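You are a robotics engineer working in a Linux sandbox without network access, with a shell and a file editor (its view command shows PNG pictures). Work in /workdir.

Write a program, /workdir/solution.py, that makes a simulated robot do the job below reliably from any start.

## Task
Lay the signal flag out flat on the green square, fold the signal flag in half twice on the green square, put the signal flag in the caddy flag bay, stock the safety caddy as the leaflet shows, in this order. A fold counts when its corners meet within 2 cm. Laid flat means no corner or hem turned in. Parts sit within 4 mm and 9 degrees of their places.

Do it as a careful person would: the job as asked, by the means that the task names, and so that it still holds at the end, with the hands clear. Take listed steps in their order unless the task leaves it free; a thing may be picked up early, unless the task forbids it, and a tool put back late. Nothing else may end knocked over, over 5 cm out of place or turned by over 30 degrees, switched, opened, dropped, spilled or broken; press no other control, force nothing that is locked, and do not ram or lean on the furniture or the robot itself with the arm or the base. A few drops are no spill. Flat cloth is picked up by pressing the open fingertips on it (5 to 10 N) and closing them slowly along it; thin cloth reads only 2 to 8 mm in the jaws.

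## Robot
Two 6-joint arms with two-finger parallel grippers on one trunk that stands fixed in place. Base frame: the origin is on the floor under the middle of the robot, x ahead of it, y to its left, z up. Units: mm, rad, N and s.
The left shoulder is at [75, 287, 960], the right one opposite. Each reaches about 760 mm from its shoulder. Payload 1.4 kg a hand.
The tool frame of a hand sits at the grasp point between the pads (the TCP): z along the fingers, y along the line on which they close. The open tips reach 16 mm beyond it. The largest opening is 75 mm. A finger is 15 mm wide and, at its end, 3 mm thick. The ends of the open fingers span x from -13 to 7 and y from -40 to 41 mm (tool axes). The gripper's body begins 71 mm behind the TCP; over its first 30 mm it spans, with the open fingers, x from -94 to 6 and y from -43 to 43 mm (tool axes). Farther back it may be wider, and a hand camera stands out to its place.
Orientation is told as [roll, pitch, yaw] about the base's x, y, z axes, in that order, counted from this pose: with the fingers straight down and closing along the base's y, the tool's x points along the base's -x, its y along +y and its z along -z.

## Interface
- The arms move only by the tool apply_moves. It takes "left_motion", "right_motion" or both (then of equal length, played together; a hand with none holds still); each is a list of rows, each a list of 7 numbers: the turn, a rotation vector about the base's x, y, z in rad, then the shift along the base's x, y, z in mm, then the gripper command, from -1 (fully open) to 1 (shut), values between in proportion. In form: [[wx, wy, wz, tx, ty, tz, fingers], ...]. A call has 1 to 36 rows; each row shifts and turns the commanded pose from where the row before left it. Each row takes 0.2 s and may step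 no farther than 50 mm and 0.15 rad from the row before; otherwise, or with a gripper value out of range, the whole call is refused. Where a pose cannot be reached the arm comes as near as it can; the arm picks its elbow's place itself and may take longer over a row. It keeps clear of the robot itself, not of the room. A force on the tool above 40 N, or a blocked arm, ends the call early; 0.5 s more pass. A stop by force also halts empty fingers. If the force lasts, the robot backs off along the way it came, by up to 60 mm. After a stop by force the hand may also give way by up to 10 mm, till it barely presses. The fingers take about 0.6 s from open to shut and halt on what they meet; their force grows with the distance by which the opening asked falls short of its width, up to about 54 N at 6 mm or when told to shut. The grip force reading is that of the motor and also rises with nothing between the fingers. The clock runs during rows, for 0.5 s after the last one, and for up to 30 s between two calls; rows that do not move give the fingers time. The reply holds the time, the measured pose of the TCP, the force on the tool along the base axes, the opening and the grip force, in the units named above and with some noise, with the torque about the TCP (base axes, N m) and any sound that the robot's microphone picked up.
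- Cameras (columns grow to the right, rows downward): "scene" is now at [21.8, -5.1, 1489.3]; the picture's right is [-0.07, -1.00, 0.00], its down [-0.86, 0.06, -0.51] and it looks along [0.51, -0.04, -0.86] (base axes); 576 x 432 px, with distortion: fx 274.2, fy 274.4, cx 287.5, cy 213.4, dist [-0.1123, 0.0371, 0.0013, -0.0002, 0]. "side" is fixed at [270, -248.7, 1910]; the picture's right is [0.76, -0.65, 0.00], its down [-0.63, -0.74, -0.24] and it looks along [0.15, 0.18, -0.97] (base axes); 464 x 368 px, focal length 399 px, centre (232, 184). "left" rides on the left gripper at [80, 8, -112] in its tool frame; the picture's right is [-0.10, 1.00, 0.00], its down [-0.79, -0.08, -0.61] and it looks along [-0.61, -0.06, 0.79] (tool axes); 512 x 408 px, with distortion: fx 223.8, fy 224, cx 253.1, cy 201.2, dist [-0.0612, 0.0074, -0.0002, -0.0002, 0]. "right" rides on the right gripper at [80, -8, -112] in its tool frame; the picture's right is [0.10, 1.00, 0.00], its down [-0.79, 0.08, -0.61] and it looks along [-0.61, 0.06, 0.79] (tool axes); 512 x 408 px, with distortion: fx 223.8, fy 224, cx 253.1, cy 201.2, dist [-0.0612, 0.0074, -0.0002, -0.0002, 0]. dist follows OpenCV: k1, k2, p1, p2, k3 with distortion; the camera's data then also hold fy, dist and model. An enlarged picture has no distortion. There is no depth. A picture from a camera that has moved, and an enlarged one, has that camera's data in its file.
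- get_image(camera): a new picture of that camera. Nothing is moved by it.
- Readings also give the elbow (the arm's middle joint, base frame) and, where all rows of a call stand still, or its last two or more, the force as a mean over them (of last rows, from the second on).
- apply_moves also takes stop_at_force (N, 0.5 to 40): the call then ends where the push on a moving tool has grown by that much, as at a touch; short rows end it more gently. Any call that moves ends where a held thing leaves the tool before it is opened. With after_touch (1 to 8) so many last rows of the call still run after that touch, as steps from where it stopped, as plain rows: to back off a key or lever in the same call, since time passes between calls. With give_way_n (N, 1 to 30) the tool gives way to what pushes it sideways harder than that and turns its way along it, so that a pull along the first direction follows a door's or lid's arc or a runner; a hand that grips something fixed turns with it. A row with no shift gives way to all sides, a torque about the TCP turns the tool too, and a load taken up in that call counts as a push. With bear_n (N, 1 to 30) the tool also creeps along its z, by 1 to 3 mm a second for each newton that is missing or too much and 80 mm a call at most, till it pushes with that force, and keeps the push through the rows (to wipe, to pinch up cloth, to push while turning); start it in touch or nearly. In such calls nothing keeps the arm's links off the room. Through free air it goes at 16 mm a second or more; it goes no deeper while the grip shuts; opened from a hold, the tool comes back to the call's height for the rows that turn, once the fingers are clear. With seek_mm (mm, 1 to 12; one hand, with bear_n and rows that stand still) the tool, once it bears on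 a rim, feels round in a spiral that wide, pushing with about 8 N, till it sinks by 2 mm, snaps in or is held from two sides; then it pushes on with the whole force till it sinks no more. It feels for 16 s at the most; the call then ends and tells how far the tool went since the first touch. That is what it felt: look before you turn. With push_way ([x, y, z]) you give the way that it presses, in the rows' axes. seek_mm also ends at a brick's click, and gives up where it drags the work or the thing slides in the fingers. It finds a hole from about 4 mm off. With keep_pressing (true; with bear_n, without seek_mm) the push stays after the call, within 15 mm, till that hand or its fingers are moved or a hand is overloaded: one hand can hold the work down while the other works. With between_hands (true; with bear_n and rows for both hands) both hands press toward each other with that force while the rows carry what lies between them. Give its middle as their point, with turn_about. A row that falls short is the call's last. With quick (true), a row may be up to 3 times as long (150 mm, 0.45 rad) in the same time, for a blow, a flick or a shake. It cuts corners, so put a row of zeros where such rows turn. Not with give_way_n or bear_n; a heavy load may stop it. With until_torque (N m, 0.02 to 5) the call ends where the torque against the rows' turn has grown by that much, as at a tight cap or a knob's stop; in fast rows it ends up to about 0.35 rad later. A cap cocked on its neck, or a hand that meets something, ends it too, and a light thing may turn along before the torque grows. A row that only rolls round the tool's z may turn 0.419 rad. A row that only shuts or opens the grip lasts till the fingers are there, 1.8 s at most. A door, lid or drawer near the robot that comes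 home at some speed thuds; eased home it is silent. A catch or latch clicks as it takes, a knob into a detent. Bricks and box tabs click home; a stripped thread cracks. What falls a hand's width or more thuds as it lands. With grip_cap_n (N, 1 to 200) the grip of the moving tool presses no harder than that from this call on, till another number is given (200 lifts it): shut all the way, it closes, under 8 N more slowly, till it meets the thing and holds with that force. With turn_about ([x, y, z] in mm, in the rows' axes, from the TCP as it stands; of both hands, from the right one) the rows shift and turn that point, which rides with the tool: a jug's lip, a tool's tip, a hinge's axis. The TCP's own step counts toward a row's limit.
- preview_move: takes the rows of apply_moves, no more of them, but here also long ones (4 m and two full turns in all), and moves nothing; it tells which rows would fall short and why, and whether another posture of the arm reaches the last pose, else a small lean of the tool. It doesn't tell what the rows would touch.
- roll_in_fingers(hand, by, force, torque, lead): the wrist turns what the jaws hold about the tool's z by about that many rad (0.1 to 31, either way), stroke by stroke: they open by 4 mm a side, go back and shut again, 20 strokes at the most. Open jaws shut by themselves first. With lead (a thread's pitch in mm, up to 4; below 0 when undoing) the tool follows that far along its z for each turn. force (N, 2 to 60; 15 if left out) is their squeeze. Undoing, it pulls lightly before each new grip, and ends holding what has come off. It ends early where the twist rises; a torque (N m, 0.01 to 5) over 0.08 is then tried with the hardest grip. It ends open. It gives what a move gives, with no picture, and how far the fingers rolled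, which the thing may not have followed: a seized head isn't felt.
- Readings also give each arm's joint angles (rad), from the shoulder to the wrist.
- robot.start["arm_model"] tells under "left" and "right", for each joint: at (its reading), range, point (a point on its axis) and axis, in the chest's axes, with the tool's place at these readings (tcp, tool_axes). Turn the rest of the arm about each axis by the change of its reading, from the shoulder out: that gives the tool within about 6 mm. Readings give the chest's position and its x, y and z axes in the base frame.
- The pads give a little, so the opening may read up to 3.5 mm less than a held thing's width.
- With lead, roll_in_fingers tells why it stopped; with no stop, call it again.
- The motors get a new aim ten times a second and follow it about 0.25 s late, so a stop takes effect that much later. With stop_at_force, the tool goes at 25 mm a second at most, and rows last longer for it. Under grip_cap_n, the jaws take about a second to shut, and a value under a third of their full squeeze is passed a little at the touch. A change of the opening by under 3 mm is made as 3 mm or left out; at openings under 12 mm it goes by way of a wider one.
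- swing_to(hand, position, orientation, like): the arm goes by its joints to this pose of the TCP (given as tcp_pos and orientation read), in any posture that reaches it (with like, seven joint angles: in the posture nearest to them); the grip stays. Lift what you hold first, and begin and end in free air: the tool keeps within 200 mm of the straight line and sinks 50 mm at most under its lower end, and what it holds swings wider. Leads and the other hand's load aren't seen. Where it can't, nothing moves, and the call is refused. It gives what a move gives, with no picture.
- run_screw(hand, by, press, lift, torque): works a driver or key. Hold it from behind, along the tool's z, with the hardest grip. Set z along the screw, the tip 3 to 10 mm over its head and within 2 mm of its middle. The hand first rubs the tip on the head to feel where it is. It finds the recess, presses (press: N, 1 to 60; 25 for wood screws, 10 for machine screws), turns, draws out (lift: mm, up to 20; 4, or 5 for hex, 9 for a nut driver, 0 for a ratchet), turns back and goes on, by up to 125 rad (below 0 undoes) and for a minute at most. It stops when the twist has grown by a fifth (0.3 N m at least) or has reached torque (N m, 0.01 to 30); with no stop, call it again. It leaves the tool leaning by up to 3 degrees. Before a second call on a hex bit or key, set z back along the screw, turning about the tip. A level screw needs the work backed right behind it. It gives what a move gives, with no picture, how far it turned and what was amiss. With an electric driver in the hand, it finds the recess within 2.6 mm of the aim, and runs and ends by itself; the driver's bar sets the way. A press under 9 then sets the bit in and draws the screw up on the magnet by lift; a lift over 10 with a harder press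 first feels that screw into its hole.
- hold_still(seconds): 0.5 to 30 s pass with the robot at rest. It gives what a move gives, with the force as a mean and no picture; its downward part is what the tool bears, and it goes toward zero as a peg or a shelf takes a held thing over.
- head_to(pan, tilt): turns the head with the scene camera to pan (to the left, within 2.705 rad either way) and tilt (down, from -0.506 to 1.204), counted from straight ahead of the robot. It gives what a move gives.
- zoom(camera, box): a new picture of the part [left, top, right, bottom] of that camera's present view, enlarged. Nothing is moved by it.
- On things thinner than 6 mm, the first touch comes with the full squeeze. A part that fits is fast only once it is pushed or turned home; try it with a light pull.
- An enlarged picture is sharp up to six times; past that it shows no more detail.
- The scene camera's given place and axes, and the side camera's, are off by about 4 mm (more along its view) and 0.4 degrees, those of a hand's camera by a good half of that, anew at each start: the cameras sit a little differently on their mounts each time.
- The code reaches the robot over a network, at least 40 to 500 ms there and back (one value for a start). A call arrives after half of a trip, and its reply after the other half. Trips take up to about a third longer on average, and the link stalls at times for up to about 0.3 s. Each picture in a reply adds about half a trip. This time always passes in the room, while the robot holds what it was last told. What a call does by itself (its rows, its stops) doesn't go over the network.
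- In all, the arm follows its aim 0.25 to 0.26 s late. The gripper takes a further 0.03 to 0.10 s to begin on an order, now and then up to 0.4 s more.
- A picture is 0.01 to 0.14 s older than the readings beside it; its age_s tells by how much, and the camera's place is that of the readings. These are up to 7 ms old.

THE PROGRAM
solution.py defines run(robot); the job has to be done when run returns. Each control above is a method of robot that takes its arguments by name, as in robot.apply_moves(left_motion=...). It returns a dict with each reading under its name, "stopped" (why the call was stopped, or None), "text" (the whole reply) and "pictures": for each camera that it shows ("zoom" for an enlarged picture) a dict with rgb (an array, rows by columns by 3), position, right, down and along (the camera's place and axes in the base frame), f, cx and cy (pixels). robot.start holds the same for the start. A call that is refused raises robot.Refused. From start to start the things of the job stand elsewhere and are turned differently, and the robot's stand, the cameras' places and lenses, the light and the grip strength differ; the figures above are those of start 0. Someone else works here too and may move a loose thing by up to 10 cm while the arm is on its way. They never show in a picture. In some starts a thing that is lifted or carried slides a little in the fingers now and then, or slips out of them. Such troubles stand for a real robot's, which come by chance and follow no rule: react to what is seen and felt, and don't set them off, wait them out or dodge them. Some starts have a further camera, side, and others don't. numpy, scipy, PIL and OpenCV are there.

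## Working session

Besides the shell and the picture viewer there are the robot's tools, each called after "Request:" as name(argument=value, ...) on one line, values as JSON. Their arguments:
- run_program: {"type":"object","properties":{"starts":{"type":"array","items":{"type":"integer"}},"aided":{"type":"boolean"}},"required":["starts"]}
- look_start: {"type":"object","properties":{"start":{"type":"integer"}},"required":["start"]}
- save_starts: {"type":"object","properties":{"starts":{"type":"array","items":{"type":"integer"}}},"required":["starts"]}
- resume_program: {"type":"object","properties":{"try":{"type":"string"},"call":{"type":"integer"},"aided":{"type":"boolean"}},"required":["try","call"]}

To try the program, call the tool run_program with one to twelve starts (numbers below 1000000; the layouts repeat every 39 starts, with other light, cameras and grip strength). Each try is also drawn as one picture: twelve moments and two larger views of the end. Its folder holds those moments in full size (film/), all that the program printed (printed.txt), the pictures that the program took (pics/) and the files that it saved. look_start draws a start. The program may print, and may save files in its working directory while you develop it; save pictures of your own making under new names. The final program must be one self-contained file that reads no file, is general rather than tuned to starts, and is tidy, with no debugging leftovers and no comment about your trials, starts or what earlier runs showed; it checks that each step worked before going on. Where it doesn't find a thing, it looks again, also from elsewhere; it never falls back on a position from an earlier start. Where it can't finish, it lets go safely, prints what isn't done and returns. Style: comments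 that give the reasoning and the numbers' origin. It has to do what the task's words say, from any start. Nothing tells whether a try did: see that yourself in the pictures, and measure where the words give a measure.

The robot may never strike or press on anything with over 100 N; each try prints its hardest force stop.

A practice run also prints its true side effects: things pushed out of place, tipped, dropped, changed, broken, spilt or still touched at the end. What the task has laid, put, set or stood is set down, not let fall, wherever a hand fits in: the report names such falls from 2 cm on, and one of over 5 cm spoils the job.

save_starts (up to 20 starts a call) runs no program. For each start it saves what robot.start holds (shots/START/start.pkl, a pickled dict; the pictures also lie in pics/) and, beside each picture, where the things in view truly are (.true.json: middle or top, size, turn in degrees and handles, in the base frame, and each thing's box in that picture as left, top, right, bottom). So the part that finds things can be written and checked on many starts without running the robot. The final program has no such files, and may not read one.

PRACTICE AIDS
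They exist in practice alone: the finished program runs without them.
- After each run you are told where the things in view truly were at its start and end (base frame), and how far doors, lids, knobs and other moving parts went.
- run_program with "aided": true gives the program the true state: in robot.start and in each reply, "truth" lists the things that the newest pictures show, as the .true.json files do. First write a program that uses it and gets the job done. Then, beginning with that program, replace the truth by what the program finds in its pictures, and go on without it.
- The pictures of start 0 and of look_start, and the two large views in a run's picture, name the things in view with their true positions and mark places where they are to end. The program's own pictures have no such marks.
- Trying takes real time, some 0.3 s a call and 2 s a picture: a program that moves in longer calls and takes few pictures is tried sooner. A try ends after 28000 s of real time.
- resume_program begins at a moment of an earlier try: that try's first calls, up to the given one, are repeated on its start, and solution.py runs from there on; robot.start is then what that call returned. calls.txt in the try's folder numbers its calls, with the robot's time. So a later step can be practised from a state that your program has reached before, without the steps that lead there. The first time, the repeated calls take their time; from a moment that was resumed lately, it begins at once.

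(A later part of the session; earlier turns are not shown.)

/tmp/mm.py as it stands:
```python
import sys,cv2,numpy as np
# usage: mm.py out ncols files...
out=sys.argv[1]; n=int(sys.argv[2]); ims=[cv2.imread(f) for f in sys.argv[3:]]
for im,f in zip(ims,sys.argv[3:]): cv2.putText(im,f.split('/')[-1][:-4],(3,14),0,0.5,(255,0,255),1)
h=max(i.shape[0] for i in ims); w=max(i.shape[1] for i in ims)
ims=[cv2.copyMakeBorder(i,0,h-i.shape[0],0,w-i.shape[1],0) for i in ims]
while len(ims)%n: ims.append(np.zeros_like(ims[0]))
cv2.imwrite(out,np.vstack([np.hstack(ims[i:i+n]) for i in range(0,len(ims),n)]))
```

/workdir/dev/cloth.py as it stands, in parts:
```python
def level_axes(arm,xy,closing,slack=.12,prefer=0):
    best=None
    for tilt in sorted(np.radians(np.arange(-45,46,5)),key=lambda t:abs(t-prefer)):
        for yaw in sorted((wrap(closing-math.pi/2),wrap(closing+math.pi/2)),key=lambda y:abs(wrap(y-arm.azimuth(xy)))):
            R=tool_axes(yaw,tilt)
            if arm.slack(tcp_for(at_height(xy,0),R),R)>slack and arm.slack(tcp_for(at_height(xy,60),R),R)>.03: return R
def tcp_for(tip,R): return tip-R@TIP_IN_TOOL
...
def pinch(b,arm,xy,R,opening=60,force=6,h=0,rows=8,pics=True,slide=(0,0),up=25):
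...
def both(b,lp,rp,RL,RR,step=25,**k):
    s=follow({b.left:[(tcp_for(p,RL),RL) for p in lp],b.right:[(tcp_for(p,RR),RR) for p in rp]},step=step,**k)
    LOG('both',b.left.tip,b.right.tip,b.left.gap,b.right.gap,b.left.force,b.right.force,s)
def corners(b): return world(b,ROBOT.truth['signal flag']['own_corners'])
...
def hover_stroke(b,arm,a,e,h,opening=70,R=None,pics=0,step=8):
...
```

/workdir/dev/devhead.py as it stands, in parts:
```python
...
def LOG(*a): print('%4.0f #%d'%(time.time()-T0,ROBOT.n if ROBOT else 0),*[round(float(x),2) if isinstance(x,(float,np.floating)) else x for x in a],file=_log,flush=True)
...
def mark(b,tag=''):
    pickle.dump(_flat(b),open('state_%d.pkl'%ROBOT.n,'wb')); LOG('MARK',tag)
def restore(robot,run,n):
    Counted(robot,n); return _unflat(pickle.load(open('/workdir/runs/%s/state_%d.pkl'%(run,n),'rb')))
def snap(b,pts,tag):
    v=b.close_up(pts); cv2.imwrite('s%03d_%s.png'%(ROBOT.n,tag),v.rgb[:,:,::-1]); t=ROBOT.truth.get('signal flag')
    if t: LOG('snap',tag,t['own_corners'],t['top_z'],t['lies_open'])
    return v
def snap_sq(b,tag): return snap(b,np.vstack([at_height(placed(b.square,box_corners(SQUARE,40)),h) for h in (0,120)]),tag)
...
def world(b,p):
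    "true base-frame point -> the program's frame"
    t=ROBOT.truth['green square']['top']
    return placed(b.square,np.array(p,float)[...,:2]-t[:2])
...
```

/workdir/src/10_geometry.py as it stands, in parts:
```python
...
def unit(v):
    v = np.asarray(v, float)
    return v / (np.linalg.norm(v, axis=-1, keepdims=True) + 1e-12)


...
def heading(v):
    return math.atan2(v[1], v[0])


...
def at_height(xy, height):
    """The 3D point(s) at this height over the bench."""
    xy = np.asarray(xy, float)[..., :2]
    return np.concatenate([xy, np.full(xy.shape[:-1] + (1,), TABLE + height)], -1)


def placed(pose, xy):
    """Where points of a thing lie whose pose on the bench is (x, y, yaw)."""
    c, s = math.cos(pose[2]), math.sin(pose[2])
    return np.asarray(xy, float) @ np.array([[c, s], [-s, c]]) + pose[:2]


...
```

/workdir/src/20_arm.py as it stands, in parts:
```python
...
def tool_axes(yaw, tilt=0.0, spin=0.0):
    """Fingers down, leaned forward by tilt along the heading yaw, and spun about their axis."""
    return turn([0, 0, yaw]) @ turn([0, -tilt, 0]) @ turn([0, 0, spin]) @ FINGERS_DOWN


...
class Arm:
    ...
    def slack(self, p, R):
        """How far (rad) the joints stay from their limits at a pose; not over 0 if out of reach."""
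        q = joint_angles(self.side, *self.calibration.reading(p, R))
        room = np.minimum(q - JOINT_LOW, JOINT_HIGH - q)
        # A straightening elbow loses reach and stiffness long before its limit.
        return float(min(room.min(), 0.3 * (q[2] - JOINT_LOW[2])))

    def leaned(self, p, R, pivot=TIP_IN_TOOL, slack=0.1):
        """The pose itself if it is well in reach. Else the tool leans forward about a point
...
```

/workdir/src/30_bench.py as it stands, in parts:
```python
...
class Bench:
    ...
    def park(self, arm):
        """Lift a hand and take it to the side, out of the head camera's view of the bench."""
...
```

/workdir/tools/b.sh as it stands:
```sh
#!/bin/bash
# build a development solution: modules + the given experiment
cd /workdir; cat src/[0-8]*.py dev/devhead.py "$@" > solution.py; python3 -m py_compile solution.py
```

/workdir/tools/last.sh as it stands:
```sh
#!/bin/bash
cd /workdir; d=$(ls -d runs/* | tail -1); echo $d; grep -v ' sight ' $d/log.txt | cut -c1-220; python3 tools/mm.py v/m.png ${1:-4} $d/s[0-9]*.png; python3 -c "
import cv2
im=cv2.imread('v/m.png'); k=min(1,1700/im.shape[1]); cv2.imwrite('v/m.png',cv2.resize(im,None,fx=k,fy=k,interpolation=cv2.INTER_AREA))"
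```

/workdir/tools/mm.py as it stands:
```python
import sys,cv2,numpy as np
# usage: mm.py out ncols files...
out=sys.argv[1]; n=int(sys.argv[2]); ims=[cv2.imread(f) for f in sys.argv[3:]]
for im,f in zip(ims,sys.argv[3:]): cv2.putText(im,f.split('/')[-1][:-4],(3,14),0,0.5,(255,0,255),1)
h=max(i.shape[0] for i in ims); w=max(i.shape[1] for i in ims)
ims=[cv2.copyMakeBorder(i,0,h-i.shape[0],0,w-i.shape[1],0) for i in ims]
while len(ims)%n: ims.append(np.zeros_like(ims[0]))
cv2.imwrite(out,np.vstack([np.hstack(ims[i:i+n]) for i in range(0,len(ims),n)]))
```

Request:
resume_program(try="009_start0", call=38, aided=true)

```text
start 0: the program ran to its end; ended at 115 s after 25 calls; force stops 0; side effects: none; picture: runs/029_start0/film.png
truly, at the start (base frame, mm): signal flag middle [485.0, 176.0, 743.0], its own corners [[326.0, 320.0, 740.0], [334.0, 25.0, 740.0], [550.0, 239.0, 741.0], [629.0, 351.0, 740.0]], 74% lying open; green square top [485.0, 215.0, 740.0], turned -90.0 degrees; caddy flag bay top [437.0, -135.0, 744.0], turned -90.0 degrees; signal horn middle [485.0, -342.0, 804.0], turned 43.0 degrees; flashlight middle [572.0, -547.0, 797.0], turned 57.0 degrees; spare plug tube middle [487.0, -420.0, 790.0], turned -137.0 degrees; shear pin tube middle [365.0, -455.0, 775.0], turned -53.0 degrees; large bung middle [425.0, -474.0, 782.0], turned 18.0 degrees; medium bung middle [553.0, -440.0, 776.0], turned -125.0 degrees; small bung middle [420.0, -359.0, 770.0], turned -109.0 degrees; patch tub middle [360.0, -324.0, 778.0], turned -177.0 degrees; safety caddy middle [500.0, -135.0, 760.0], turned -90.0 degrees
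truly, at the end (base frame, mm): signal flag middle [529.0, 84.0, 746.0], its own corners [[367.0, 211.0, 740.0], [387.0, 35.0, 743.0], [565.0, 119.0, 742.0], [661.0, 255.0, 740.0]], 64% lying open; green square top [485.0, 215.0, 740.0], turned -90.0 degrees; caddy flag bay top [437.0, -135.0, 744.0], turned -90.0 degrees; signal horn middle [485.0, -342.0, 804.0], turned 43.0 degrees; flashlight middle [572.0, -547.0, 797.0], turned 57.0 degrees; spare plug tube middle [487.0, -420.0, 790.0], turned -137.0 degrees; shear pin tube middle [365.0, -455.0, 775.0], turned -53.0 degrees; large bung middle [425.0, -474.0, 782.0], turned 18.0 degrees; medium bung middle [553.0, -440.0, 776.0], turned -125.0 degrees; small bung middle [420.0, -359.0, 770.0], turned -109.0 degrees; patch tub middle [360.0, -324.0, 778.0], turned -177.0 degrees
```

```bash
cd /workdir; rm $(ls -d runs/* | tail -1)/s039*; tools/last.sh 4
```

```text
runs/029_start0
   1 #39 snap start [[326.0, 320.0, 740.0], [334.0, 25.0, 740.0], [550.0, 239.0, 741.0], [629.0, 351.0, 740.0]] 769.0 0.74
  10 #42 from [510.22 150.62 742.99]
  16 #43 at [525.84 119.16 744.24]
  29 #45 at [538.14  93.01 743.48]
  39 #47 at [550.22  65.59 743.68]
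  48 #49 at [564.75  34.98 745.9 ]
  62 #53 snap one [[351.0, 236.0, 740.0], [370.0, 23.0, 740.0], [580.0, 155.0, 741.0], [646.0, 283.0, 740.0]] 780.0 0.68
  62 #53 MARK 
  70 #56 from [516.55 136.71 743.73]
  77 #57 at [544.83  79.22 745.45]
  90 #59 at [571.45  23.92 744.7 ]
 102 #63 snap two [[367.0, 211.0, 740.0], [387.0, 35.0, 743.0], [565.0, 119.0, 742.0], [661.0, 255.0, 740.0]] 781.0 0.64
 102 #63 MARK 
```

View /workdir/v/m.png

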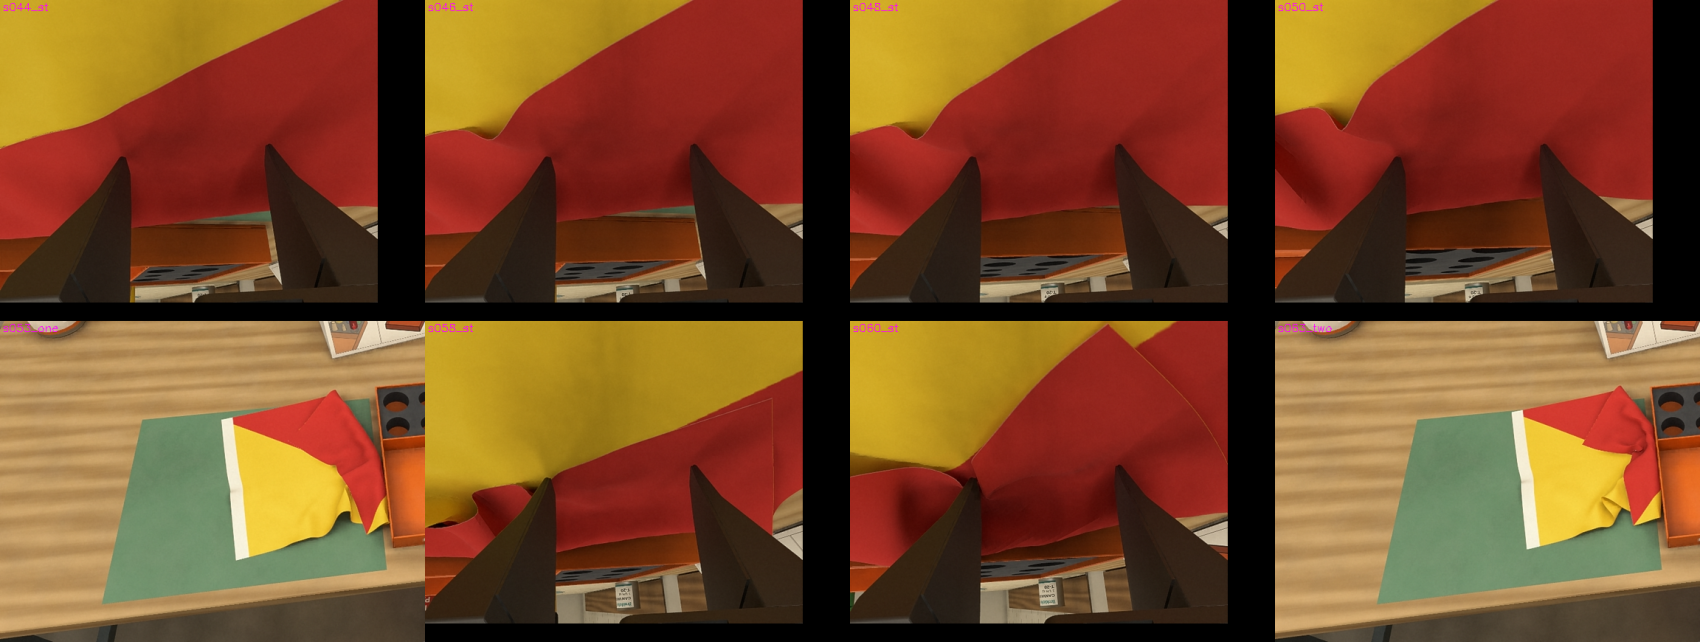

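```bash
cd /workdir; python3 -c "
import cv2,numpy as np
a=cv2.imread('runs/012_start0/s073_end.png'); print(a.shape)
h=cv2.imread('runs/012_start0/s064_hang.png'); 
g=cv2.imread('runs/013_start0/s078_in.png')
o=[cv2.resize(a[120:400,150:500],None,fx=2.4,fy=2.4,interpolation=cv2.INTER_CUBIC),cv2.resize(g,(890,672),interpolation=cv2.INTER_CUBIC)]
cv2.imwrite('v/m.png',np.hstack(o))"
```

```text
(435, 576, 3)
```

View /workdir/v/m.png

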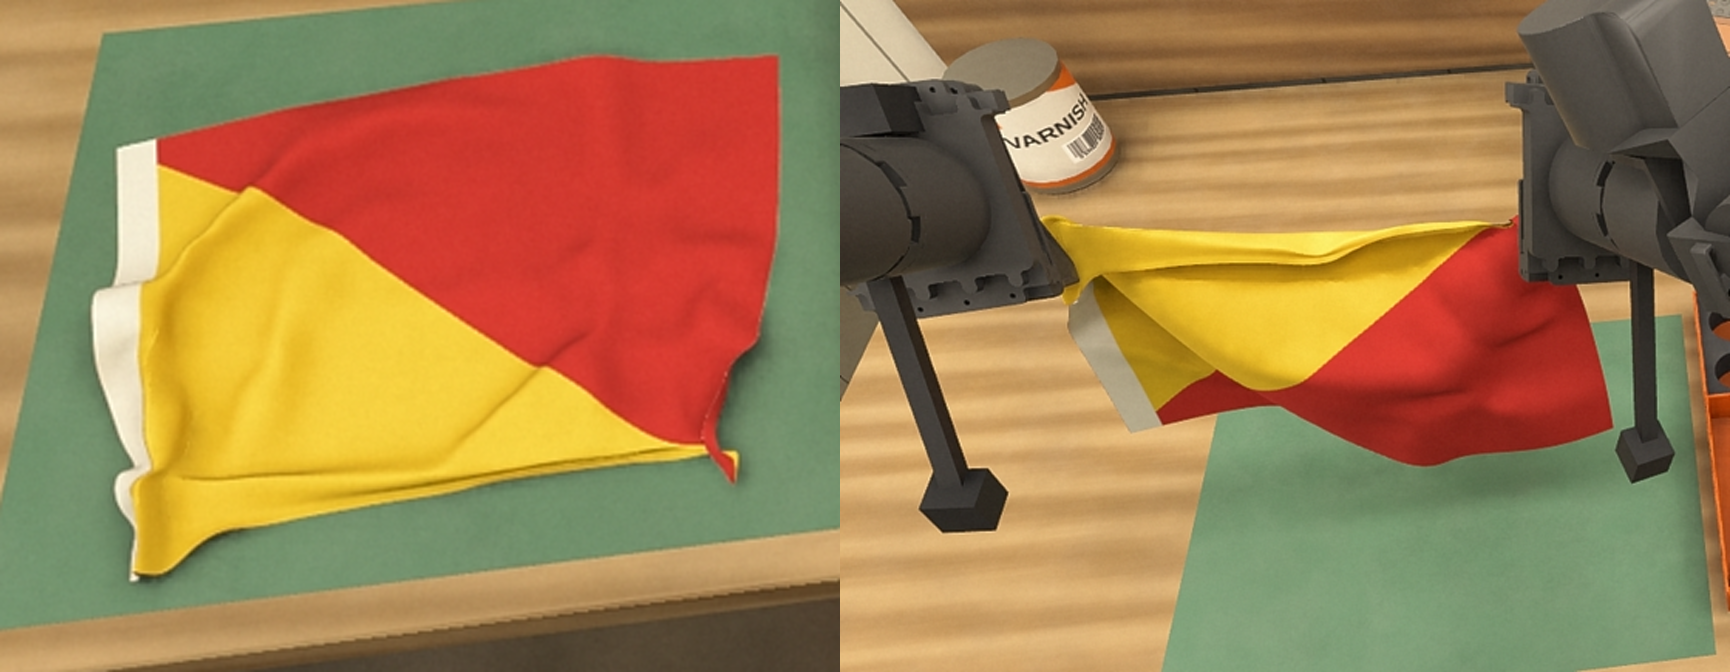

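```bash
cd /workdir; cat > dev/e24.py <<'EOF'
def run(robot):
    b=restore(robot,'009_start0',38); L,R=b.left,b.right; snap_sq(b,'start')
    P0,P1=world(b,[[355,7],[647,133]]); f=unit(P1-P0); n=np.array([f[1],-f[0]])
    m=P0+f*225
    hover_stroke(b,L,m-n*65,m+n*55,11,pics=4); b.park(L); snap_sq(b,'one'); mark(b)
    hover_stroke(b,L,m-n*50,m+n*70,11,pics=2); b.park(L); snap_sq(b,'two'); mark(b)
EOF
tools/b.sh dev/cloth.py dev/e24.py
```

```text
(no output)
```

Request:
resume_program(try="009_start0", call=38, aided=true)

```text
start 0: the program ran to its end; ended at 114 s after 24 calls; force stops 0; side effects: none; picture: runs/030_start0/film.png
truly, at the start (base frame, mm): signal flag middle [485.0, 176.0, 743.0], its own corners [[326.0, 320.0, 740.0], [334.0, 25.0, 740.0], [550.0, 239.0, 741.0], [629.0, 351.0, 740.0]], 74% lying open; green square top [485.0, 215.0, 740.0], turned -90.0 degrees; caddy flag bay top [437.0, -135.0, 744.0], turned -90.0 degrees; signal horn middle [485.0, -342.0, 804.0], turned 43.0 degrees; flashlight middle [572.0, -547.0, 797.0], turned 57.0 degrees; spare plug tube middle [487.0, -420.0, 790.0], turned -137.0 degrees; shear pin tube middle [365.0, -455.0, 775.0], turned -53.0 degrees; large bung middle [425.0, -474.0, 782.0], turned 18.0 degrees; medium bung middle [553.0, -440.0, 776.0], turned -125.0 degrees; small bung middle [420.0, -359.0, 770.0], turned -109.0 degrees; patch tub middle [360.0, -324.0, 778.0], turned -177.0 degrees; safety caddy middle [500.0, -135.0, 760.0], turned -90.0 degrees
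truly, at the end (base frame, mm): signal flag middle [489.0, 172.0, 742.0], its own corners [[326.0, 319.0, 740.0], [334.0, 47.0, 740.0], [592.0, 210.0, 741.0], [629.0, 350.0, 740.0]], 77% lying open; green square top [485.0, 215.0, 740.0], turned -90.0 degrees; caddy flag bay top [437.0, -135.0, 744.0], turned -90.0 degrees; signal horn middle [485.0, -342.0, 804.0], turned 43.0 degrees; flashlight middle [572.0, -547.0, 797.0], turned 57.0 degrees; spare plug tube middle [487.0, -420.0, 790.0], turned -137.0 degrees; shear pin tube middle [365.0, -455.0, 775.0], turned -53.0 degrees; large bung middle [425.0, -474.0, 782.0], turned 18.0 degrees; medium bung middle [553.0, -440.0, 776.0], turned -125.0 degrees; small bung middle [420.0, -359.0, 770.0], turned -109.0 degrees; patch tub middle [360.0, -324.0, 778.0], turned -177.0 degrees
```

```bash
cd /workdir; rm $(ls -d runs/* | tail -1)/s039*; tools/last.sh 4
```

```text
runs/030_start0
   1 #39 snap start [[326.0, 320.0, 740.0], [334.0, 25.0, 740.0], [550.0, 239.0, 741.0], [629.0, 351.0, 740.0]] 769.0 0.74
  12 #42 from [528.87 158.74 749.69]
  16 #43 at [544.89 127.57 754.06]
  25 #45 at [556.53 101.6  750.59]
  39 #47 at [568.05  73.23 751.  ]
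  47 #49 at [583.09  43.99 755.4 ]
  55 #53 snap one [[326.0, 319.0, 740.0], [334.0, 47.0, 740.0], [592.0, 210.0, 741.0], [629.0, 350.0, 740.0]] 766.0 0.77
  55 #53 MARK 
  64 #55 from [535.55 146.14 752.14]
  70 #56 at [562.43  89.77 752.35]
  78 #58 at [587.88  33.47 753.06]
  86 #62 snap two [[326.0, 319.0, 740.0], [334.0, 47.0, 740.0], [592.0, 210.0, 741.0], [629.0, 350.0, 740.0]] 766.0 0.77
  86 #62 MARK 
```

View /workdir/v/m.png

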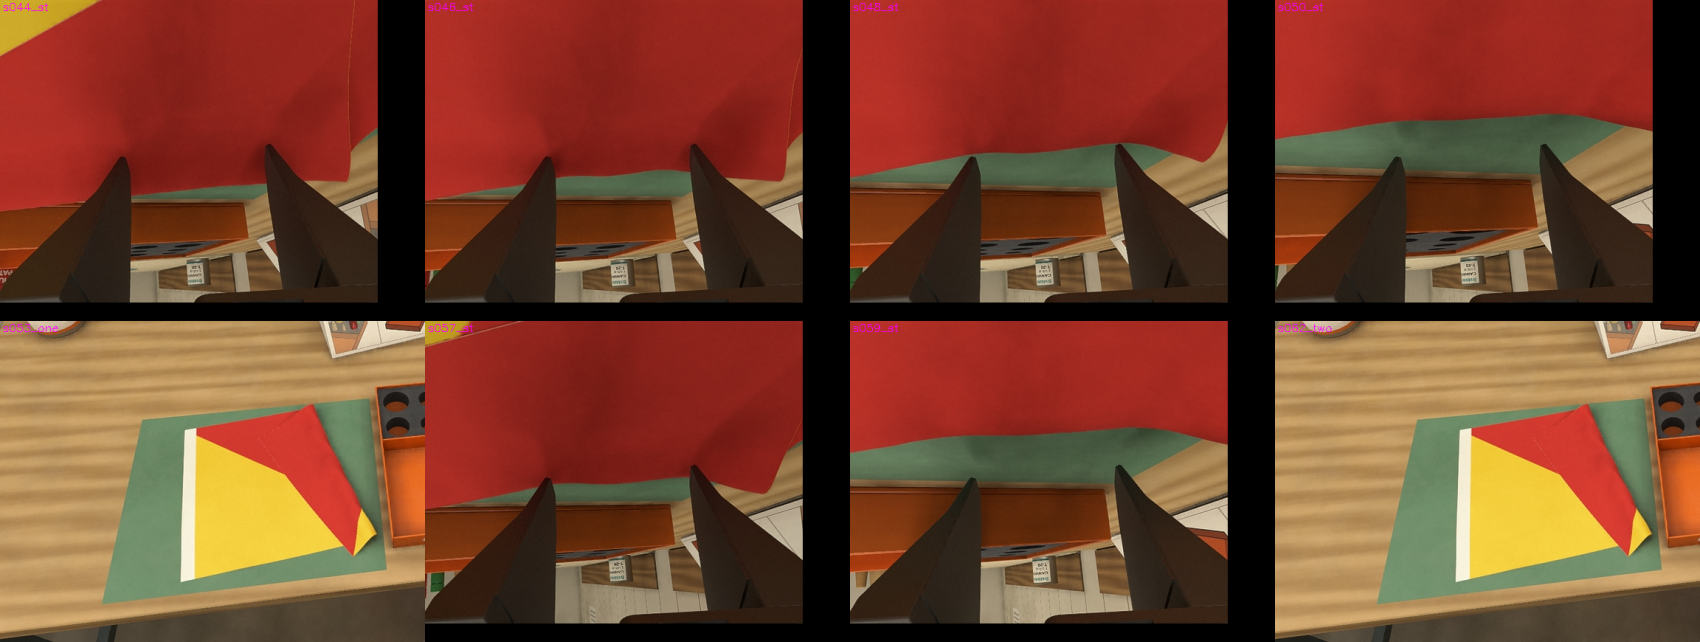

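```bash
cd /workdir; cat >> dev/cloth.py <<'EOF'
def flag_axes(b):
    A,B,C,D=corners(b); u=unit(D-A); return A,B,C,D,u,np.array([u[1],-u[0]])
def Gp(b): return lambda x,y,h:at_height(placed(b.square,(x,y)),h)
def snap_hang(b,tag): 
    G=Gp(b); return snap(b,[G(-150,230,0),G(200,-230,380),G(200,230,380),G(-150,-230,0)],tag)
EOF
cat > dev/e25.py <<'EOF'
def run(robot):
    b=restore(robot,'009_start0',38); L,R=b.left,b.right; snap_sq(b,'start'); G=Gp(b)
    A,B,C,D,u,v=flag_axes(b)
    pa=A+30*u+14*v; pe=A+30*u+212*v
    RL=level_axes(L,pa,heading(u)); RR=tool_axes(heading(u)-math.pi/2+math.pi*0,0); LOG(R.slack(tcp_for(at_height(pe,0),RR),RR))
    RL=tool_axes(heading(u)+math.pi/2); RR=tool_axes(heading(u)+math.pi/2)
    RR=R.leaned(tcp_for(at_height(pe,0),RR),RR,slack=.13)[1]; LOG(RR)
    if not pinch(b,R,pe,RR,opening=46,up=8): return
    snap_sq(b,'one'); A,B,C,D,u,v=flag_axes(b); pa=A+30*u+14*v
    if not pinch(b,L,pa,RL,opening=46,up=8): return
    snap_sq(b,'held'); mark(b)
    RL=tool_axes(math.pi/2); RR=tool_axes(math.pi/2)
    both(b,[G(-110,150,120)],[G(-110,-45,120)],RL,RR); snap_hang(b,'a')
    both(b,[G(-60,150,250),G(-20,150,330)],[G(-60,-45,250),G(-20,-45,330)],RL,RR,rest=5); snap_hang(b,'hang'); mark(b)
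EOF
tools/b.sh dev/cloth.py dev/e25.py
```

```text
(no output)
```

Request:
resume_program(try="009_start0", call=38, aided=true)

```text
start 0: the program ran to its end; ended at 89 s after 11 calls; force stops 0; side effects: none; picture: runs/031_start0/film.png
truly, at the start (base frame, mm): signal flag middle [485.0, 176.0, 743.0], its own corners [[326.0, 320.0, 740.0], [334.0, 25.0, 740.0], [550.0, 239.0, 741.0], [629.0, 351.0, 740.0]], 74% lying open; green square top [485.0, 215.0, 740.0], turned -90.0 degrees; caddy flag bay top [437.0, -135.0, 744.0], turned -90.0 degrees; signal horn middle [485.0, -342.0, 804.0], turned 43.0 degrees; flashlight middle [572.0, -547.0, 797.0], turned 57.0 degrees; spare plug tube middle [487.0, -420.0, 790.0], turned -137.0 degrees; shear pin tube middle [365.0, -455.0, 775.0], turned -53.0 degrees; large bung middle [425.0, -474.0, 782.0], turned 18.0 degrees; medium bung middle [553.0, -440.0, 776.0], turned -125.0 degrees; small bung middle [420.0, -359.0, 770.0], turned -109.0 degrees; patch tub middle [360.0, -324.0, 778.0], turned -177.0 degrees; safety caddy middle [500.0, -135.0, 760.0], turned -90.0 degrees
truly, at the end (base frame, mm): signal flag middle [486.0, 176.0, 744.0], its own corners [[325.0, 315.0, 740.0], [335.0, 27.0, 740.0], [553.0, 240.0, 741.0], [628.0, 351.0, 740.0]], 72% lying open; green square top [485.0, 215.0, 740.0], turned -90.0 degrees; caddy flag bay top [437.0, -135.0, 744.0], turned -90.0 degrees; signal horn middle [485.0, -342.0, 804.0], turned 43.0 degrees; flashlight middle [572.0, -547.0, 797.0], turned 57.0 degrees; spare plug tube middle [487.0, -420.0, 790.0], turned -137.0 degrees; shear pin tube middle [365.0, -455.0, 775.0], turned -53.0 degrees; large bung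 middle [425.0, -474.0, 782.0], turned 18.0 degrees; medium bung middle [553.0, -440.0, 776.0], turned -125.0 degrees; small bung middle [420.0, -359.0, 770.0], turned -109.0 degrees; patch tub middle [360.0, -324.0, 778.0], turned -177.0 degrees; safety caddy middle [500.0, -135.0, 760.0], turned -90.0 degrees
```

```bash
cd /workdir; rm $(ls -d runs/* | tail -1)/s039*; tools/last.sh 4
```

```text
runs/031_start0
   1 #39 snap start [[326.0, 320.0, 740.0], [334.0, 25.0, 740.0], [550.0, 239.0, 741.0], [629.0, 351.0, 740.0]] 769.0 0.74
   1 #39 -0.21
   1 #39 [[ 0.11 -0.99  0.06]
 [-0.99 -0.11  0.08]
 [-0.08 -0.07 -0.99]]
  18 #44 down [371.09 111.82 740.93] [1.57 2.72 7.58] [-0.09  0.26 -0.04]
  40 #46 shut [372.26 112.09 738.83] [-2.58 -2.21  6.03] 0.0
  51 #48 up [373.77 114.34 742.23] [-2.48 -3.05  0.6 ] 0.0 None
```

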